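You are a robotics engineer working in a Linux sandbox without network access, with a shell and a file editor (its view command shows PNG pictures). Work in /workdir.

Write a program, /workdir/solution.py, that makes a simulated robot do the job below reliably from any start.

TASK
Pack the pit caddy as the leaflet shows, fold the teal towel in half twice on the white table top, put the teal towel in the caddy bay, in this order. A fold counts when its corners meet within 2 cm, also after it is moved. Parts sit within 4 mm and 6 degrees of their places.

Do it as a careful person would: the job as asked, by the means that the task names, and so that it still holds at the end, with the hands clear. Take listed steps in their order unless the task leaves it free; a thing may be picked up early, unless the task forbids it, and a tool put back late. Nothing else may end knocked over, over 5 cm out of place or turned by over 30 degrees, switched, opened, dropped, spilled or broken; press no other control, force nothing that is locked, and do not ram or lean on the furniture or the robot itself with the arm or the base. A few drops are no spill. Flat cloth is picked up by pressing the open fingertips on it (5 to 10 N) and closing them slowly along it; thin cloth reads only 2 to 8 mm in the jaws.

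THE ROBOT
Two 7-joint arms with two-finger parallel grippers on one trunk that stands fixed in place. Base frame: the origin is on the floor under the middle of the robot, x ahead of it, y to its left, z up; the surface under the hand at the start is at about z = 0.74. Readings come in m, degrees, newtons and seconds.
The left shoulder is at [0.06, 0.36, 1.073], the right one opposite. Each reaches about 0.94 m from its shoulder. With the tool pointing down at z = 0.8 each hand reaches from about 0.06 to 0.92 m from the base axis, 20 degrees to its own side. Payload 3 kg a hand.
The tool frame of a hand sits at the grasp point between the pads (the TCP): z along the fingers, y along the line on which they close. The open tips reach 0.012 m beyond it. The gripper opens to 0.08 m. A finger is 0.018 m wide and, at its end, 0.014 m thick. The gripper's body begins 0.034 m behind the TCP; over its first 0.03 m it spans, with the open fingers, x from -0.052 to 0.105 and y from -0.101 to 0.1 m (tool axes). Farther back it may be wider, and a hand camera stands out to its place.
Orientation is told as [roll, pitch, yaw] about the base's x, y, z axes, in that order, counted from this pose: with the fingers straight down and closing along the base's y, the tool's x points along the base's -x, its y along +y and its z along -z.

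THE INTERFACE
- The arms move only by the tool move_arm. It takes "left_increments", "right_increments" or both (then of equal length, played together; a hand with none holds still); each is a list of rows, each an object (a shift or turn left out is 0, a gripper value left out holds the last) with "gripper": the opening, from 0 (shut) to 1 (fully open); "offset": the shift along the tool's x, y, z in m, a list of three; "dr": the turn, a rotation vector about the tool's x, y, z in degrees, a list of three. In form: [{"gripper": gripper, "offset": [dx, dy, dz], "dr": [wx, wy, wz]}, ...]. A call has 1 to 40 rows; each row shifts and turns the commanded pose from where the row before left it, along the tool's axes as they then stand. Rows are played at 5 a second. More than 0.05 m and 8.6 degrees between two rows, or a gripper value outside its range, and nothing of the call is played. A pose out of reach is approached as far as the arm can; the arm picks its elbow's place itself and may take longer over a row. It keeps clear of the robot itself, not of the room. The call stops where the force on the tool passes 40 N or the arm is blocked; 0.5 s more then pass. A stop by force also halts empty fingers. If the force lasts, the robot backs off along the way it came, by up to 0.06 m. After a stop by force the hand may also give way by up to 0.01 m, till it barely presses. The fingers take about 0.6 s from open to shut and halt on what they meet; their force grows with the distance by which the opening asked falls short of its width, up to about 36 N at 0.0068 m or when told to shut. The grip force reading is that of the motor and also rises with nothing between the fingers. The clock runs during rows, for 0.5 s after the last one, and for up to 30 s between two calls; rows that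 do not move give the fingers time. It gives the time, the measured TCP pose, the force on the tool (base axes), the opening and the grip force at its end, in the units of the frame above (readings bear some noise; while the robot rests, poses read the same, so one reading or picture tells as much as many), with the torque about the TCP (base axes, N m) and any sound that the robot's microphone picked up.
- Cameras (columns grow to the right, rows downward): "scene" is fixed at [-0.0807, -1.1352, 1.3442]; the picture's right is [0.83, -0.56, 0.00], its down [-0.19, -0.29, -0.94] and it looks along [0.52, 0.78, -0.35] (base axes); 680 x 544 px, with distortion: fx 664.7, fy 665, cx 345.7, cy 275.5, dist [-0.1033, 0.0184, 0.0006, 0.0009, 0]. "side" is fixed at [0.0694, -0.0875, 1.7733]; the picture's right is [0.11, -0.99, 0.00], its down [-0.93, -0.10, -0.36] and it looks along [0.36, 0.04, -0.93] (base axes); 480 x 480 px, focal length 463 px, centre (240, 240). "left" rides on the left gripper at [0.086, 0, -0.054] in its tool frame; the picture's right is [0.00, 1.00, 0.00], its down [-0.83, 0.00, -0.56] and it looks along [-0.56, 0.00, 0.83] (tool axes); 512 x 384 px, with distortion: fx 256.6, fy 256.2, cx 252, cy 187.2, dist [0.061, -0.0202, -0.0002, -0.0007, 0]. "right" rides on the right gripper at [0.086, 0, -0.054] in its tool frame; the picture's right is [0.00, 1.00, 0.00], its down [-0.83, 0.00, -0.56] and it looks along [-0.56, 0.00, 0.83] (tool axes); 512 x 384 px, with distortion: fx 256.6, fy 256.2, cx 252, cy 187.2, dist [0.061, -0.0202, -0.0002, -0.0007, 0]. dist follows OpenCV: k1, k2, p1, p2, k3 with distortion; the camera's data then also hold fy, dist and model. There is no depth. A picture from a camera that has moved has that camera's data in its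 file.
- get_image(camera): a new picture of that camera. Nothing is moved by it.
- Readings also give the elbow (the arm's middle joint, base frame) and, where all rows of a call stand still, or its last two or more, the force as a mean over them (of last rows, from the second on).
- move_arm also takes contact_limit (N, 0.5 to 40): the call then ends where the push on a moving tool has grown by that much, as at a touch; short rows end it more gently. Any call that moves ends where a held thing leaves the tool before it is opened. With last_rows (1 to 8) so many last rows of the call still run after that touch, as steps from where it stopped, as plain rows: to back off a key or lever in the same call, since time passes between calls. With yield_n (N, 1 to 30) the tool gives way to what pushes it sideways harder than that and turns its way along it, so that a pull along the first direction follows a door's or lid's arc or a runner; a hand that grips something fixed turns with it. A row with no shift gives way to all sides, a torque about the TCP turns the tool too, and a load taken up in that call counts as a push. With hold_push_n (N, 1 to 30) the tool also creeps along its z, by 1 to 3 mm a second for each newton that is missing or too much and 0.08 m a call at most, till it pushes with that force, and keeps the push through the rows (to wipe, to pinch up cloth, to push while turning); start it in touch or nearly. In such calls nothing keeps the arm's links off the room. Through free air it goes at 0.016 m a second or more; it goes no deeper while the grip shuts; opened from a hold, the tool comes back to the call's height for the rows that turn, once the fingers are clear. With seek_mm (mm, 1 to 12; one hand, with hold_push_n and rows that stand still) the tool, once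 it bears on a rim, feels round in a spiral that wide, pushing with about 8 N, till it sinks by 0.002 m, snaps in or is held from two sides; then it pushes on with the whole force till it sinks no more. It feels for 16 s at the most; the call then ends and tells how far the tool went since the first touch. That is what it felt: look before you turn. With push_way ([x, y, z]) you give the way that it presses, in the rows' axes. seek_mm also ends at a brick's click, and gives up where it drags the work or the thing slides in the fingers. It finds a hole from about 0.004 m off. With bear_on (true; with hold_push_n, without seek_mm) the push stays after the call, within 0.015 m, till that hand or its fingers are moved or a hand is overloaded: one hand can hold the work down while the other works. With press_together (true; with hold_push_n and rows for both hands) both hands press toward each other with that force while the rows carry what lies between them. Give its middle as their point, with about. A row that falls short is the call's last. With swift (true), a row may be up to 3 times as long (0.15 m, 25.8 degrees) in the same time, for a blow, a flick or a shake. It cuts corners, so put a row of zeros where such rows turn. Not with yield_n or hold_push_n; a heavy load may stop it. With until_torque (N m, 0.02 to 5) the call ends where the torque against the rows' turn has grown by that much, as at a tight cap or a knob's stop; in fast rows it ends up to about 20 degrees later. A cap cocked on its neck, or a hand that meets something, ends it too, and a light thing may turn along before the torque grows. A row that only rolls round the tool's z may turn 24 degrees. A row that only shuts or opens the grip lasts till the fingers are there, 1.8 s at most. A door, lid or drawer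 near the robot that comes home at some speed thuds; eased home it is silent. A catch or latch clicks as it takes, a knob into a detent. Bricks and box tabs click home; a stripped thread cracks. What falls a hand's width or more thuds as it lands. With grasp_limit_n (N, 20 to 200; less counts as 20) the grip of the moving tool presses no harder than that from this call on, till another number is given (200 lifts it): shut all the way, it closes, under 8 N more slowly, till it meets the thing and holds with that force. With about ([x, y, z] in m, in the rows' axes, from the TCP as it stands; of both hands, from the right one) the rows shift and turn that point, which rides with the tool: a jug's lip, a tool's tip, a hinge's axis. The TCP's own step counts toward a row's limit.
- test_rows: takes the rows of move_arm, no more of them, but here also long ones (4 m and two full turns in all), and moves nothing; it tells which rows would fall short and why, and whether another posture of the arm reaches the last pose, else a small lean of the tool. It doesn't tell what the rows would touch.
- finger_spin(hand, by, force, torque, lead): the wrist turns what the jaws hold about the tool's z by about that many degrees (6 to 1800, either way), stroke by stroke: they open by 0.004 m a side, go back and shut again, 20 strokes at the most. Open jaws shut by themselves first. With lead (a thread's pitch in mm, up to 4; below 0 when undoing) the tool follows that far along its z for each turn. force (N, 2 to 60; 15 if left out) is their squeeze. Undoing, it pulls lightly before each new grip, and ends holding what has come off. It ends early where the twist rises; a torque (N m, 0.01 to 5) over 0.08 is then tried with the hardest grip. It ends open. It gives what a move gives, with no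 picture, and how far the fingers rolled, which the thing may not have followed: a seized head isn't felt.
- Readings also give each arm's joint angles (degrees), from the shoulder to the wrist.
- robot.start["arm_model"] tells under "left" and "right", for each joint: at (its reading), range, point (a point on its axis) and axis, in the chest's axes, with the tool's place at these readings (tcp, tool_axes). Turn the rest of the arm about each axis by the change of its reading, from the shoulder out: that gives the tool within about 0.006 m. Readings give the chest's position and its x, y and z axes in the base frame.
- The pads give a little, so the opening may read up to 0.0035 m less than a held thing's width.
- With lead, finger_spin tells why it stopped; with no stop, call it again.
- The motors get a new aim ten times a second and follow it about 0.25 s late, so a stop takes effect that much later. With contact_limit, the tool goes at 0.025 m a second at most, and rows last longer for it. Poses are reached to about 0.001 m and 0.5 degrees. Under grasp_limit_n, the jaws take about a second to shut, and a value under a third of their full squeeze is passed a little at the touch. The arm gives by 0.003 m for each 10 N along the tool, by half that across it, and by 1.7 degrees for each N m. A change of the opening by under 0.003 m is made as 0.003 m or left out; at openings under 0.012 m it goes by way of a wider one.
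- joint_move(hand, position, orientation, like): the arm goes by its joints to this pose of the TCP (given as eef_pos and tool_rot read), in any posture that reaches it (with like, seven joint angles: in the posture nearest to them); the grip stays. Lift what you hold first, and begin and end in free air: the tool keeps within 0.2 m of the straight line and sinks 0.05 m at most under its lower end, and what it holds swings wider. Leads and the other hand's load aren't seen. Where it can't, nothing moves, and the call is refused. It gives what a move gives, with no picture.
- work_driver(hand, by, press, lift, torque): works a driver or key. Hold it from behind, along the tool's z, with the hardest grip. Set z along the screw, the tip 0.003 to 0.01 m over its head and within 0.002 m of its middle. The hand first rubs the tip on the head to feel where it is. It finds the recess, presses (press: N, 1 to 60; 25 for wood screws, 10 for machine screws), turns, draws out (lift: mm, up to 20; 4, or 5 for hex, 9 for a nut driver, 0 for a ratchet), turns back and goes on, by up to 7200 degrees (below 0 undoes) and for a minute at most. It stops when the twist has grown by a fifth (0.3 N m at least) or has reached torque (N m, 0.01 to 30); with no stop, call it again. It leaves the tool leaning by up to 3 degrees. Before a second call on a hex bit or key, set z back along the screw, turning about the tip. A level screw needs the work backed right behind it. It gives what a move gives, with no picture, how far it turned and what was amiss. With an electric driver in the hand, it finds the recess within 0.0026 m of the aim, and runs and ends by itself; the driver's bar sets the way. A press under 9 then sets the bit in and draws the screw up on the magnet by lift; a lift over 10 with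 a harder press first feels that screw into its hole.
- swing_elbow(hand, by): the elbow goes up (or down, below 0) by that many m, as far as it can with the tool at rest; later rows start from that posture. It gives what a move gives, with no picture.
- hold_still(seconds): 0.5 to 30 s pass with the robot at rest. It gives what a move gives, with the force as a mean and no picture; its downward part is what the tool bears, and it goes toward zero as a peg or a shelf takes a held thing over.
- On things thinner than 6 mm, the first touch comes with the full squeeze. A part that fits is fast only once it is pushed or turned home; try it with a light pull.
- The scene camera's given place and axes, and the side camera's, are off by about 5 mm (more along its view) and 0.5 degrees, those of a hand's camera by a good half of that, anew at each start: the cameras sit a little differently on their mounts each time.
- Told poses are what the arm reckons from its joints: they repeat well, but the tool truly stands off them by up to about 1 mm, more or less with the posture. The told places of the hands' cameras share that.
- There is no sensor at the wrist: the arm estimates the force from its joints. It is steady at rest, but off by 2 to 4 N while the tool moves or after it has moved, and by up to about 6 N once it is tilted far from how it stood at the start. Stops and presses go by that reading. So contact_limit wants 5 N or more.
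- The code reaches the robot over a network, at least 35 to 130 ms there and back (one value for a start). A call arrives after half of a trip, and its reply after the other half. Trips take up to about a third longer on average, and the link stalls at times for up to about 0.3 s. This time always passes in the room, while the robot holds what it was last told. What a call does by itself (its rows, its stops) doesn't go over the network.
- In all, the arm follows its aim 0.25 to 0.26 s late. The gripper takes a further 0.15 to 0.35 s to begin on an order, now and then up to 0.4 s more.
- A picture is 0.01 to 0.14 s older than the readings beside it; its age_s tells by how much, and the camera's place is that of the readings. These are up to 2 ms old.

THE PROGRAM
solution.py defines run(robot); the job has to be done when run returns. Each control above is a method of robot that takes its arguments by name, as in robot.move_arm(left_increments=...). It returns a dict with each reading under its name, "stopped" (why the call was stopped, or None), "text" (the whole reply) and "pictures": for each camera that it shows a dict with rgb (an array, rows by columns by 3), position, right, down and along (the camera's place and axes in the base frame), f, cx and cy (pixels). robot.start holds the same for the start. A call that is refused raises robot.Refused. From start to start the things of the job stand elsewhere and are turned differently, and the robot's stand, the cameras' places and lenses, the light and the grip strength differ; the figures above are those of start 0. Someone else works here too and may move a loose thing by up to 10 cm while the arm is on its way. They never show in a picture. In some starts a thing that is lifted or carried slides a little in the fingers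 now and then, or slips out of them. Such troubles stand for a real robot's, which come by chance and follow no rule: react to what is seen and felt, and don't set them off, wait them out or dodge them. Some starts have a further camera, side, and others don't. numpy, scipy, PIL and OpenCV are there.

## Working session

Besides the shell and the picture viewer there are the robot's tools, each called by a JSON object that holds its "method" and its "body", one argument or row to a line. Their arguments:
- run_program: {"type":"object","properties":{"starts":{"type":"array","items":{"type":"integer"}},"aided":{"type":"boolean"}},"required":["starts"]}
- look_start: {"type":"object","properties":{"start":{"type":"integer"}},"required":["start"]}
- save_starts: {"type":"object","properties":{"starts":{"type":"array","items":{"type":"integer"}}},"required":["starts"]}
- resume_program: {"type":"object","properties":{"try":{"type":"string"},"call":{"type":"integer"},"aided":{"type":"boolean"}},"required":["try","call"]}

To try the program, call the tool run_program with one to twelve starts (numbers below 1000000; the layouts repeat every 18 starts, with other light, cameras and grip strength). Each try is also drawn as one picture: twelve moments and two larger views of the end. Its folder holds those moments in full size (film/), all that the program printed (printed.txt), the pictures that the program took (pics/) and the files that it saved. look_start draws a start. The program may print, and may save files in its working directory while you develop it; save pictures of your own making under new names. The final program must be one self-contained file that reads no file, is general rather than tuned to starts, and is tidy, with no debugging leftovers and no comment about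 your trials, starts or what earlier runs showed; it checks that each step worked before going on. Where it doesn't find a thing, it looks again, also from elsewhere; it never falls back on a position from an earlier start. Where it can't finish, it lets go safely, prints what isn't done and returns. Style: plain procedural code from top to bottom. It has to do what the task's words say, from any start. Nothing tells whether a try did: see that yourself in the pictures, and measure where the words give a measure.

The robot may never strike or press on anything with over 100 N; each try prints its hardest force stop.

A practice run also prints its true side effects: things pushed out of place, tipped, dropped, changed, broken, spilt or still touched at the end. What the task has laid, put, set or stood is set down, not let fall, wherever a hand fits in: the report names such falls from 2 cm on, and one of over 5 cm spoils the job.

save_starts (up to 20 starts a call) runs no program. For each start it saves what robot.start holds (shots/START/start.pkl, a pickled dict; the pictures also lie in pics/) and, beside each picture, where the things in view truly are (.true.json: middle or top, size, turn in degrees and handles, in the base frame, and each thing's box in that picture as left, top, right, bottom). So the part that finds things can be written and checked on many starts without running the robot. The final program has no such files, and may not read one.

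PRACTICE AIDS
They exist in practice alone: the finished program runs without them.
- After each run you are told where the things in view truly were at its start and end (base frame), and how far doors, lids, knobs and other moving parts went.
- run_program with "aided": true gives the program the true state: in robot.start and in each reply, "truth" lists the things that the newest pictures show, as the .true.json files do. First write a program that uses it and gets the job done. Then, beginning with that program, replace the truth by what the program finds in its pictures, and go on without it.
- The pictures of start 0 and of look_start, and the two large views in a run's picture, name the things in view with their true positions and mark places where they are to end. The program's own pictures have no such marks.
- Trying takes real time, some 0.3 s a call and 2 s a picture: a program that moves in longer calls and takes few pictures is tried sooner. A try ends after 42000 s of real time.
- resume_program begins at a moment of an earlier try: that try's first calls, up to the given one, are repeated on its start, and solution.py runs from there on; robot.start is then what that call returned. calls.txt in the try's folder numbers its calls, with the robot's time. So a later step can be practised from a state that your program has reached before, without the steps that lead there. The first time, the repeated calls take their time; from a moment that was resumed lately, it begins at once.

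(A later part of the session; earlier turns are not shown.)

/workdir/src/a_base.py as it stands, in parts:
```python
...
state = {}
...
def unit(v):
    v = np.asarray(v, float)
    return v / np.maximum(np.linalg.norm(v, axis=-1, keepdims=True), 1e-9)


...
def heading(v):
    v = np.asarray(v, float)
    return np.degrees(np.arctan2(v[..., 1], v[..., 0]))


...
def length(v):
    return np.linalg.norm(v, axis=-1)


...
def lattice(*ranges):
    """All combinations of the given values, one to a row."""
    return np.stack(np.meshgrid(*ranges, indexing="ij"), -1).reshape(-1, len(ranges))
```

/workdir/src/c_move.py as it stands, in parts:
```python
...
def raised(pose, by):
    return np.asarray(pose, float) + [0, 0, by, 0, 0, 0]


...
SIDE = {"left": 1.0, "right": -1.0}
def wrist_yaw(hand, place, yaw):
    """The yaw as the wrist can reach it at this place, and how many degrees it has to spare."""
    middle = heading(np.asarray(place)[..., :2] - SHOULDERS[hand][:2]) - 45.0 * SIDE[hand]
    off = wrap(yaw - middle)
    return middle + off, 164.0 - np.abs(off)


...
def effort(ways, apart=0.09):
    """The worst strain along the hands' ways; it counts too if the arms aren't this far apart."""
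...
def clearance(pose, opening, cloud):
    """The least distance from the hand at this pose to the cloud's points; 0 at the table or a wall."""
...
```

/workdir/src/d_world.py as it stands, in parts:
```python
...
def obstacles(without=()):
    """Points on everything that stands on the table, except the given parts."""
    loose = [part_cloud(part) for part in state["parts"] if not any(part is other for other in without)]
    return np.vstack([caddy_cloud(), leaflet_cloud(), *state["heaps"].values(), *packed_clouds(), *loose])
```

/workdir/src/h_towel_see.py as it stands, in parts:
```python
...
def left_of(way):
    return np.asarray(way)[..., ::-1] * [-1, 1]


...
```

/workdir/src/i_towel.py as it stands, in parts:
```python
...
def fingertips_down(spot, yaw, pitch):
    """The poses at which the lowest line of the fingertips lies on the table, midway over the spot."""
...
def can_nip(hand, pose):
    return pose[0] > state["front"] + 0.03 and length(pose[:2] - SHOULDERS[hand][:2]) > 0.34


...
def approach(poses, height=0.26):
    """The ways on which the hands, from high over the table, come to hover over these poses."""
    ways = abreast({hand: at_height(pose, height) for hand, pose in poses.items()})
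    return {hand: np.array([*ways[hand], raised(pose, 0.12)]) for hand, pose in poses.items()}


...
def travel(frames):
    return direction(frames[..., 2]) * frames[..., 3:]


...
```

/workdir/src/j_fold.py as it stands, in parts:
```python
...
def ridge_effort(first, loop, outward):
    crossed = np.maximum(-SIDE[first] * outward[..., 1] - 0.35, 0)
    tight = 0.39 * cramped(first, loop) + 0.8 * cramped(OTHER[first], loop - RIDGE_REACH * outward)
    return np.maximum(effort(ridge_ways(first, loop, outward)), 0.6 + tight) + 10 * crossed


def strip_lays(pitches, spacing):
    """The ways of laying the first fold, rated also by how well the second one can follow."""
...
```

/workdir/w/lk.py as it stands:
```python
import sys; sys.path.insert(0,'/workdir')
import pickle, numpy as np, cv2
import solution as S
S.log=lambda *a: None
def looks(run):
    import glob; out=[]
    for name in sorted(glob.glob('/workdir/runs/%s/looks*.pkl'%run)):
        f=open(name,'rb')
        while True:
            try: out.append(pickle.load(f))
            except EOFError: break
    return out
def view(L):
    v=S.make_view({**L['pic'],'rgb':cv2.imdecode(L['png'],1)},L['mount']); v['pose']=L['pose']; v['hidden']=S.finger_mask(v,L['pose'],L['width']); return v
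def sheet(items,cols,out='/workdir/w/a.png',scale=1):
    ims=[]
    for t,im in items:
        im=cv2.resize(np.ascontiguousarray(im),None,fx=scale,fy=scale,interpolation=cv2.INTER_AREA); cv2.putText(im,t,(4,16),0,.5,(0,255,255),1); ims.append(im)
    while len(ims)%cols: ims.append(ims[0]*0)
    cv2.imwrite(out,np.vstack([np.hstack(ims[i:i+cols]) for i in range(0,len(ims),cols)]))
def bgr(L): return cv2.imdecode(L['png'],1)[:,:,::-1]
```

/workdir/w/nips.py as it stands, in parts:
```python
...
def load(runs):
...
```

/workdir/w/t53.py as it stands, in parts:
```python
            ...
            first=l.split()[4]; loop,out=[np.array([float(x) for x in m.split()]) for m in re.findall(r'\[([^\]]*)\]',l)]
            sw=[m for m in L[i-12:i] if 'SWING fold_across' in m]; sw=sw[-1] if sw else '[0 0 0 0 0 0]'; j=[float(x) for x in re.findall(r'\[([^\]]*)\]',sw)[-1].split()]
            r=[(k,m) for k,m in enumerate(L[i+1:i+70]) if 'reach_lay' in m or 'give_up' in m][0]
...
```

```bash
cd /workdir/w; cat > t71.py <<'EOF'
from lk import *
import glob,os
seen={}
for d in sorted(glob.glob('/workdir/runs/09[67]_*')+glob.glob('/workdir/runs/10[1-3]_*'))[::-1]:
    s=int(d.split('start')[1])
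    if s%18 in seen or not os.path.exists(d+'/state.pkl'): continue
    st=pickle.load(open(d+'/state.pkl','rb'))
    if 'room' not in st: continue
    seen[s%18]=d
pickle.dump(seen,open('layouts.pkl','wb'))
for k,d in sorted(seen.items()):
    S.state.update(pickle.load(open(d+'/state.pkl','rb'))); S.state['way']=np.zeros(2); S.state['parts']=[]
    txt=''
    L=S.strip_lays({'left':-15,'right':-15},.35)
    for lead in(1,-1):
        Q=sorted([l for l in L if l[1][3]==lead],key=lambda l:l[0])
        if not Q: txt+=' none'; continue
        c,f,w=Q[0]; loop=f[:2]+.015*S.travel(f); e=[S.ridge_effort(h,loop,S.travel(f)) for h in S.HANDS]
        txt+=' | %+d c%.2f %s later %.2f %.2f len %.3f'%(lead,c,f[:3].round(2),*np.minimum(e,9),S.length(w['left'][-1,:2]-w['left'][0,:2]))
    print('%2d'%k,S.state['caddy'][:2].round(2),round(S.state['front'],2),txt)
EOF
python3 t71.py; grep -h -B1 -A12 "> fold_along" ../runs/103_start8[02]/log.txt ../runs/103_start70/log.txt | grep -B8 "fold_along -> False" | cut -c1-220
```

```text
 0 [0.46 0.18] 0.27  | +1 c2.09 [ 0.59 -0.2  20.  ] later 2.14 0.77 len 0.255 | -1 c2.68 [ 0.52 -0.33 60.  ] later 7.29 0.77 len 0.255
 1 [0.46 0.18] 0.27  | +1 c2.09 [ 0.59 -0.2  20.  ] later 2.14 0.77 len 0.255 | -1 c2.68 [ 0.52 -0.33 60.  ] later 7.29 0.77 len 0.255
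 2 [0.41 0.23] 0.22  | +1 c1.99 [ 0.59 -0.18 50.  ] later 0.80 5.65 len 0.255 | -1 c2.38 [ 0.44 -0.28 40.  ] later 4.81 0.93 len 0.255
 3 [0.46 0.48] 0.27  | +1 c2.07 [0.65 0.04 0.  ] later 0.60 0.88 len 0.255 | -1 c2.03 [  0.42   0.07 -10.  ] later 0.77 1.52 len 0.255
 4 [0.46 0.18] 0.27  | +1 c2.09 [ 0.6 -0.2 20. ] later 2.14 0.77 len 0.255 | -1 c2.62 [ 0.4  -0.23 20.  ] later 1.67 0.99 len 0.255
 5 [0.46 0.18] 0.27  | +1 c2.04 [ 0.6 -0.2 20. ] later 2.14 0.77 len 0.255 | -1 c2.62 [ 0.4  -0.23 20.  ] later 1.67 0.99 len 0.255
 6 [0.41 0.43] 0.22  | +1 c2.26 [  0.67  -0.08 -10.  ] later 1.33 0.60 len 0.255 | -1 c2.04 [ 0.44 -0.03 20.  ] later 1.88 0.68 len 0.255
 7 [0.46 0.33] 0.28  | +1 c2.01 [  0.69  -0.13 -10.  ] later 1.72 0.60 len 0.255 | -1 c2.09 [ 0.42 -0.08 10.  ] later 1.53 0.79 len 0.255
 8 [0.41 0.43] 0.22  | +1 c2.06 [  0.67  -0.06 -10.  ] later 1.23 0.60 len 0.255 | -1 c1.99 [  0.44   0.02 -20.  ] later 0.67 1.86 len 0.255
 9 [0.41 0.33] 0.22  | +1 c1.98 [ 0.57 -0.08 60.  ] later 0.72 6.97 len 0.255 | -1 c2.06 [ 0.44 -0.11 20.  ] later 1.92 0.78 len 0.255
10 [0.46 0.33] 0.27  | +1 c1.93 [  0.69  -0.13 -10.  ] later 1.73 0.60 len 0.255 | -1 c2.08 [ 0.42 -0.08 10.  ] later 1.54 0.79 len 0.255
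11 [0.46 0.28] 0.27  | +1 c2.11 [ 0.62 -0.13 60.  ] later 0.60 6.90 len 0.255 | -1 c2.29 [ 0.44 -0.13 20.  ] later 1.93 0.83 len 0.255
12 [0.41 0.23] 0.22  | +1 c1.99 [ 0.59 -0.18 50.  ] later 0.79 5.65 len 0.255 | -1 c2.38 [ 0.44 -0.28 40.  ] later 4.82 0.93 len 0.255
13 [0.46 0.28] 0.27  | +1 c2.10 [ 0.62 -0.13 60.  ] later 0.60 6.89 len 0.255 | -1 c2.26 [ 0.44 -0.13 20.  ] later 1.92 0.82 len 0.255
14 [0.51 0.43] 0.32  | +1 c1.93 [0.64 0.02 0.  ] later 0.60 0.74 len 0.255 | -1 c2.14 [  0.42   0.07 -10.  ] later 0.77 1.51 len 0.255
15 [0.46 0.28] 0.27  | +1 c1.94 [  0.7   -0.15 -10.  ] later 1.86 0.60 len 0.255 | -1 c2.30 [ 0.42 -0.15 20.  ] later 1.81 0.88 len 0.255
16 [0.51 0.38] 0.32  | +1 c1.99 [ 0.64 -0.03  0.  ] later 0.81 0.60 len 0.255 | -1 c2.12 [ 0.44 -0.06 10.  ] later 1.59 0.82 len 0.255
17 [0.46 0.18] 0.27  | +1 c2.08 [ 0.6 -0.2 20. ] later 2.13 0.77 len 0.255 | -1 c2.62 [ 0.4  -0.23 20.  ] later 1.67 0.99 len 0.255
 634 1043.3 lies_flat -> True 
 634 1043.3 > fold_along  [ 0.5783 -0.2079] [0.557  0.1763]
 634 1043.3 fold_along -> False 
--
 647 1077.7   STOP stopped in row 6 (left hand): touch; the commanded pose now lies on the row's line, as far along as the tool got [] [l, [0.4792 0.194  1.1397], [ 0.1 -2.8 -0.5], 0.0032] [r, [ 0.4784 -0.1732  1.1396], 
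 648 1080.2  pull_taut  0.46 -> 0.3609 
--
 661 1103.2 lies_flat -> True 
 661 1103.2 > fold_along  [ 0.3345 -0.0639] [ 0.6225 -0.3239]
 662 1103.2  in_reach -> True 
 665 1107.5  edge_near view665l [0.4253 0.0367] [-0.7423  0.6701] -> [0.4223 0.0394] 
 665 1107.5  edge_near view665l [ 0.3567 -0.084 ] [-0.6701 -0.7423] -> None 
 665 1107.5 fold_along -> False 
--
2190 4180.2  nip  {left:[  0.4271   0.0297   0.7539   0.     -15.     -28.1604],right:[  0.7381  -0.1351   0.7539   0.     -15.     151.8396]} -> True {left:0.0023,right:0.0017} 
2192 4182.9   STOP stopped in row 5 (right hand): touch; the commanded pose now lies on the row's line, as far along as the tool got [] [l, [0.4204 0.0328 0.9237], [1.9 0.6 1.6], 0.0023] [r, [ 0.7442 -0.1377  0.9248], [-
2193 4185.4  pull_taut  0.389 -> 0.3589 
2194 4185.4   in_reach -> True 
2196 4190.1  reach_lay -> {left:arr(4, 6),right:arr(4, 6)} [-0.9397 -0.342 ] [  0.62   0.15   0.9    0.   -15.   -69.97] [  0.75  -0.19   0.9   -0.02 -14.98 110.02] 
--
2397 4601.3 lies_flat -> True 
2397 4601.3 > fold_along  [ 0.6391 -0.3118] [0.592  0.0674]
2397 4601.3 fold_along -> False 
--
2405 4613.9   move None [] [r, [ 0.6221 -0.2958  0.7591], [0.6 2.7 4.6], 0.0446]
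2406 4615.5   move None [] [r, [ 0.6216 -0.2957  0.7558], [-0.4  2.9  4.5], 0, [-0.43 -0.11  0.09], [  0.1 -15.1  96. ]]
2407 4620.6  nip  {right:[  0.6216  -0.2962   0.7539   0.     -15.      96.0912]} -> False {left:0.0023,right:0} 
2411 4624.3   move None [] [r, [ 0.6217 -0.296   0.7591], [-0.8  1.4  3.7], 0.0452]
2412 4625.9   move None [] [r, [ 0.622  -0.2963  0.7555], [-1.1  1.1  5.9], 0, [-0.27 -0.11  0.01], [  0.1 -15.   96.1]]
--
2429 4655.2 lies_flat -> True 
2429 4655.2 > fold_along  [ 0.6449 -0.3064] [0.589  0.0661]
2429 4655.2 fold_along -> False 
--
1115 1908.6  nip  {left:[  0.522    0.1499   0.7536   0.      12.     -92.2351],right:[ 0.506  -0.2344  0.7536  0.     12.     87.7649]} -> True {left:0.0023,right:0.002} 
1117 1911.2   move None [] [l, [0.5224 0.1526 0.9238], [ 0.1 -2.8  1.9], 0.0023] [r, [ 0.507  -0.2362  0.9232], [ 1.1  0.9 -1.5], 0.002]
1118 1912.6  pull_taut  0.389 -> 0.3812 
1119 1912.6   in_reach -> True 
1120 1915.3  reach_lay -> {left:arr(4, 6),right:arr(4, 6)} [ 0.9848 -0.1736] [   0.45    0.15    0.9    -0.08   12.05 -100.  ] [ 0.39 -0.22  0.9   0.08 12.05 80.05] 
--
1825 3313.7 lies_flat -> True 
1825 3313.7 > fold_along  [ 0.5902 -0.2536] [0.624  0.1269]
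1825 3313.7 fold_along -> False 
--
1895 3447.3  nip  {left:[  0.4588  -0.0733   0.7539   0.     -15.     -24.5992],right:[  0.7952  -0.2277   0.7536   0.      12.     155.4008]} -> False {left:0,right:0.0023} 
1899 3450.8   move None [] [l, [ 0.4584 -0.0729  0.7589], [ 0.6 -0.4  2.5], 0.0445]
1900 3452.3   move None [] [l, [ 0.4588 -0.0735  0.7558], [ 2.  -0.5  5.9], 0.0027, [-0.16  0.6  -0.01], [  0.2 -15.1 -24.3]]
1901 3457.4  nip  {left:[  0.4588  -0.0733   0.7539   0.     -15.     -24.5992]} -> True {left:0.0027,right:0.0023} 
1903 3460.0   STOP stopped in row 3 (left hand): touch; the commanded pose now lies on the row's line, as far along as the tool got [] [l, [ 0.4542 -0.0702  0.9253], [ 1.  -2.4  2.3], 0.0027] [r, [ 0.8002 -0.231   0.9242
--
2153 3946.2 lies_flat -> True 
2153 3946.2 > fold_along  [ 0.5983 -0.2528] [0.6189 0.1337]
2153 3946.2 fold_along -> False 
```

```bash
cd /workdir/w; cat > t72.py <<'EOF'
from lk import *
for run,n,a,b in(('103_start80',634,[ 0.5783,-0.2079],[0.557,0.1763]),('103_start82',2397,[ 0.6391,-0.3118],[0.592,0.0674]),('103_start70',1825,[0.5902,-0.2536],[0.624,0.1269])):
    L=[l for l in looks(run) if l['n']==n][0]; S.state.update(pickle.load(open('/workdir/runs/%s/state.pkl'%run,'rb'))); S.state.update(L['state'])
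    first,second=np.array(a),np.array(b); inward,cloud=S.left_of(S.unit(second-first)),S.obstacles()
    ends=dict(zip(S.HANDS,sorted((first,second),key=lambda e:-e[1]))); mid={h:ends[h]+.1355*inward for h in S.HANDS}; across=S.unit(ends['left']-ends['right'])
    print(run,S.state['caddy'],mid)
    for pair in S.lattice((-15,0,12),(-15,12)):
        P=dict(zip(S.HANDS,pair)); poses={}
        for h in S.HANDS:
            spot=mid[h]-S.SIDE[h]*across*.012; poses[h]=S.fingertips_down(spot,S.wrist_yaw(h,spot,S.heading(across)-90-90*S.SIDE[h])[0],P[h])
        print(pair,[S.can_nip(*i) for i in poses.items()],[round(S.clearance(S.raised(p,.003),.045,cloud),4) for p in poses.values()],len(S.strip_lays(P,.35)),S.effort(S.approach(poses)).round(2))
EOF
python3 t72.py
```

```text
103_start80 [0.4076 0.4298 0.5642] {'left': array([0.4217, 0.1688]), 'right': array([ 0.443 , -0.2154])}
[-15 -15] [np.True_, np.True_] [0.03, 0.0] 2405 0.24
[-15  12] [np.True_, np.True_] [0.03, 0.0] 2828 0.24
[  0 -15] [np.True_, np.True_] [0.03, 0.0] 2513 0.17
[ 0 12] [np.True_, np.True_] [0.03, 0.0] 2958 0.04
[ 12 -15] [np.True_, np.True_] [0.03, 0.0] 2549 0.17
[12 12] [np.True_, np.True_] [0.03, 0.0] 3014 0.0
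103_start82 [0.4585 0.3308 0.2779] {'left': array([0.4575, 0.0507]), 'right': array([ 0.5046, -0.3285])}
[-15 -15] [np.True_, np.True_] [0.03, 0.0] 1891 0.0
[-15  12] [np.True_, np.True_] [0.03, 0.0035] 2629 0.0
[  0 -15] [np.True_, np.True_] [0.03, 0.0] 1868 0.0
[ 0 12] [np.True_, np.True_] [0.03, 0.0035] 2575 0.0
[ 12 -15] [np.True_, np.True_] [0.03, 0.0] 1813 0.0
[12 12] [np.True_, np.True_] [0.03, 0.0035] 2435 0.0
103_start70 [0.5095 0.3802 0.0717] {'left': array([0.489 , 0.1389]), 'right': array([ 0.4552, -0.2416])}
[-15 -15] [np.True_, np.True_] [0.0127, 0.0] 1141 0.16
[-15  12] [np.True_, np.True_] [0.0127, 0.0081] 1588 0.0
[  0 -15] [np.True_, np.True_] [0.0269, 0.0] 1144 0.16
[ 0 12] [np.True_, np.True_] [0.0269, 0.0081] 1574 0.0
[ 12 -15] [np.True_, np.True_] [0.03, 0.0] 1117 0.16
[12 12] [np.True_, np.True_] [0.03, 0.0081] 1521 0.0
```

```bash
cd /workdir; for d in runs/10[1-3]_*; do grep -A14 "SWING fold_across" $d/log.txt | grep "SWING fold_across\|> take_ridge\|TEXT" | sed "s/^/${d: -2} /; s/SWING fold_across//" | awk '{ if ($0 ~ /take_ridge|TEXT/) {$2="";$3="";$1=""; print substr($0,1,150)} else {n=split($0,a,"["); printf "%s %s [%s", $1, $2, a[n]} }'; done; grep -n "NEAT_TIP =\|FAIRLY_OPEN.*=" w/src_bak_101/*.py; cat src/f_survey.py | sed -n 1,75p
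```

```text
62 1535 [-59. -38. 102. 149. -52.  -8. 108.]   > take_ridge left [ 0.6024 -0.031 ] [1. 0.006]
63 756 [   4.    0.   12.  154.  102.   26. -139.]   > take_ridge left [ 0.5541 -0.0669] [0.5024 0.8646]
   TEXT right hand out of reach, approached as far as the arm can: row 11 (row 11: joint 5, 6, 7 at its end (1 is at the shoulder); short by 0.008 m a
63 1693 [  19.   58.   17.   62.   20.   83. -126.]   > take_ridge right [ 0.4645 -0.1626] [-0.8732 -0.4874]
64 682 [  19.   55.   14.   66.   22.   83. -128.]   > take_ridge right [ 0.464 -0.1474] [-0.8661 -0.4998]
64 1218 [  -3.    6.   13.  148.   92.   28. -135.]   > take_ridge left [ 0.6032 -0.0961] [0.4999 0.8661]
64 1479 [ 61.  23.  -8. 122. -74.  29. 119.]   > take_ridge right [ 0.625 -0.1083] [ 1. -0.0096]
65 905 [   3.    2.    4.  152.   92.   31. -137.]   > take_ridge left [ 0.5734 -0.1272] [0.5062 0.8624]
65 1159 [  21.   56.   13.   64.   24.   83. -127.]   > take_ridge right [ 0.4579 -0.1638] [-0.8664 -0.4993]
65 1501 [ 62.  30.  -2. 111. -61.  42. 119.]   > take_ridge right [ 0.6011 -0.1383] [0.9863 0.1652]
66 1610 [  -7.   -2.    6.  157.   86.   34. -139.]   > take_ridge left [ 0.547 -0.1778] [0.5002 0.8659]
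67 1639 [  -3.    2.   10.  152.   91.   30. -136.]   > take_ridge left [ 0.5755 -0.1272] [0.5075 0.8616]
68 642 [  19.   48.    0.   76.   29.   85. -140.]   > take_ridge right [ 0.4855 -0.0322] [-0.8588 -0.5124]
68 779 [ 94.  28. -53. 132. -71.   8. 119.]   > take_ridge right [ 0.6497 -0.0267] [ 0.9999 -0.0112]
68 1026 [-71. -32. 112. 139. -67.   0. 119.]   > take_ridge left [ 0.6282 -0.0067] [ 1. -0.0008]
69 1460 [   1.    2.    7.  152.   92.   30. -137.]   > take_ridge left [ 0.574 -0.123] [0.503 0.8643]
71 790 [ 66.  46.  -0.  82. -48.  59. 114.]   > take_ridge right [ 0.6038 -0.2067] [0.9404 0.3402]
71 1419 [  -8.    6.   15.  147.   88.   30. -135.]   > take_ridge left [ 0.6007 -0.1178] [0.4867 0.8735]
72 512 [ -16.    5.   19.  149.   84.   32. -135.]   > take_ridge left [ 0.596 -0.1515] [0.5002 0.8659]
74 947 [  -6.   -2.   14.  157.   94.   31. -139.]   > take_ridge left [ 0.5472 -0.1201] [0.5012 0.8653]
   TEXT right hand out of reach, approached as far as the arm can: row 11 (row 11: joint 6, 7 at its end (1 is at the shoulder); short by 0.009 m and 
75 543 [ 84.  31. -47. 124. -81.   1. 118.]   > take_ridge left [0.674 0.0687] [0.986 0.1665]
76 875 [ 63.  47.   4.  81. -51.  61. 116.]   > take_ridge right [ 0.6054 -0.2069] [0.9398 0.3416]
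78 624 [  10.   50.   20.   75.   12.   86. -138.]   > take_ridge right [ 0.4391 -0.0322] [-0.9491 -0.3151]
70 706 [ 31.  23.  11. 124. -96.  24. 119.]   > take_ridge right [ 0.6722 -0.0805] [ 0.9857 -0.1686]
80 908 [  19.   47.    6.   78.   22.   86. -143.]   > take_ridge right [ 0.4376 -0.0319] [-0.9424 -0.3346]
81 518 [  11.    0.    6.  154.  102.   27. -139.]   > take_ridge left [ 0.5505 -0.0679] [0.4981 0.8671]
82 1373 [  10.   58.   30.   66.    6.   86. -129.]   > take_ridge right [ 0.4397 -0.1074] [-0.9413 -0.3375]
84 946 [   8.   -0.    8.  155.  100.   27. -138.]   > take_ridge left [ 0.547 -0.0791] [0.4986 0.8668]
84 1604 [  -3.    0.   20.  154.  103.   26. -139.]   > take_ridge left [ 0.5514 -0.0673] [0.5076 0.8616]
85 564 [  -6.    6.   21.  147.   96.   25. -135.]   > take_ridge left [ 0.5952 -0.077 ] [0.5068 0.862 ]
   TEXT right hand out of reach, approached as far as the arm can: row 10 (row 10: joint 5, 6, 7 at its end (1 is at the shoulder); short by 0.007 m a
85 1344 [  14.   63.   35.   58.   -2.   93. -131.]   > take_ridge right [ 0.4116 -0.1058] [-0.9861 -0.1659]
   TEXT right hand out of reach, approached as far as the arm can: row 3 (row 3: joint 3 at its end (1 is at the shoulder); short by 0.01 m and 2.0 de
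85 1585 [  -9.    8.   16.  145.   86.   29. -133.]   > take_ridge left [ 0.6187 -0.1177] [0.4951 0.8688]
85 2089 [  22.   67.   25.   46.    5.   99. -135.]   > take_ridge right [ 0.4146 -0.1136] [-0.9906 -0.1369]
86 582 [ 96.  27. -55. 133. -70.   8. 118.]   > take_ridge left [0.6452 0.0167] [ 1. -0.0008]
w/src_bak_101/i_towel.py:9:NEAT_TIP = 0.0085  # A corner that falls short by more than this is curled or folded in.
w/src_bak_101/j_fold.py:14:FAIRLY_OPEN, MOST_ROUNDS = 0.08, 60


# ---------------------------------------------------------------- looking round

OTHER = {"left": "right", "right": "left"}
SAFE_HEIGHT = 0.30
ROOM = np.array([0.46, 0.30])  # The hands stay this near to the caddy ahead and to the left, where walls stand.


def rest_pose(hand):
    """Where a hand waits, out of the other one's way."""
    y = max(0.42, state["caddy"][1] + 0.05) if hand == "left" else -0.52
    return np.array([0.46, y, state["table"] + 0.34, 0, 20, 0])


def hop(robot, goals, **options):
    """Moves hands to their poses, straight up first where they are low."""
    ways = {}
    for hand, goal in goals.items():
        here = state["aim"][hand]
        ways[hand] = [np.r_[here[:2], max(here[2], min(goal[2], state["table"] + SAFE_HEIGHT)), here[3:]], goal]
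    return move(robot, ways, **options)


def park(robot):
    """Takes both hands to where they wait, one at a time if the arms are in each other's way."""
    if hop(robot, {hand: rest_pose(hand) for hand in HANDS}, opening=0.08):
        for hand in HANDS * 2:
            go(robot, hand, state["aim"][hand] + [0, 0.08 * SIDE[hand], 0, 0, 0, 0], rest_pose(hand), step=0.02)


def unwind(robot):
    """Turns back a shoulder or a wrist that has wound itself up toward its stop."""
    for hand in HANDS:
        joints, pose = state["reply"][hand + "_joint angles"], rest_pose(hand).tolist()
        if abs(joints[2]) > 90 or abs(joints[4]) > 110:
            park(robot)
            with suppress(robot.Refused):
                note(robot.joint_move(hand=hand, position=pose[:3], orientation=pose[3:], like=[0, 0, 0, 130, 0, 80, 0]),
                     exact=[hand])


def first_looks(robot):
    """Calibrates the hands' cameras and finds the caddy and the leaflet."""
    views = []
    for left_y, right_y in ((0.33, -0.20), (0.55, -0.05), (0.10, -0.45)):
        hop(robot, {hand: [0.52, y, state["table"] + 0.38, 0, 25, 0] for hand, y in zip(HANDS, (left_y, right_y))},
            opening=0.08)
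        for hand in HANDS:
            if hand not in state["mount"]:
                view = make_view(robot.get_image(camera=hand)["pictures"][hand])
                mount, share = find_mount(view, state["pose"][hand])
                if share > 0.6:
                    state["mount"][hand] = mount
            views.append(look(robot, hand))
        state["caddy"] = find_caddy(views[-2:])
        if state["caddy"] is not None and len(state["mount"]) == 2:
            break
    if state["caddy"] is None:
        raise Unfinished("the caddy was not found, so nothing is packed or folded")
    x, y = state["caddy"][:2]
    state["walls"] = np.array([x, y]) + ROOM
    views = []
    for aside in (-0.05, 0.08, -0.2):
        hop(robot, {"left": [x + 0.08, y + aside, state["table"] + 0.33, 0, -25, 0], "right": rest_pose("right")})
        views.append(look(robot, "left"))
        state["leaflet"] = find_leaflet(views)
        if state["leaflet"] is not None:
            return
    raise Unfinished("the leaflet was not found, so nothing is packed or folded")


def follow_caddy(view, search=True):
    """Measures the caddy anew in this view; False if it can't be made out."""
    frame, share = refit_caddy([view], state["caddy"])
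```

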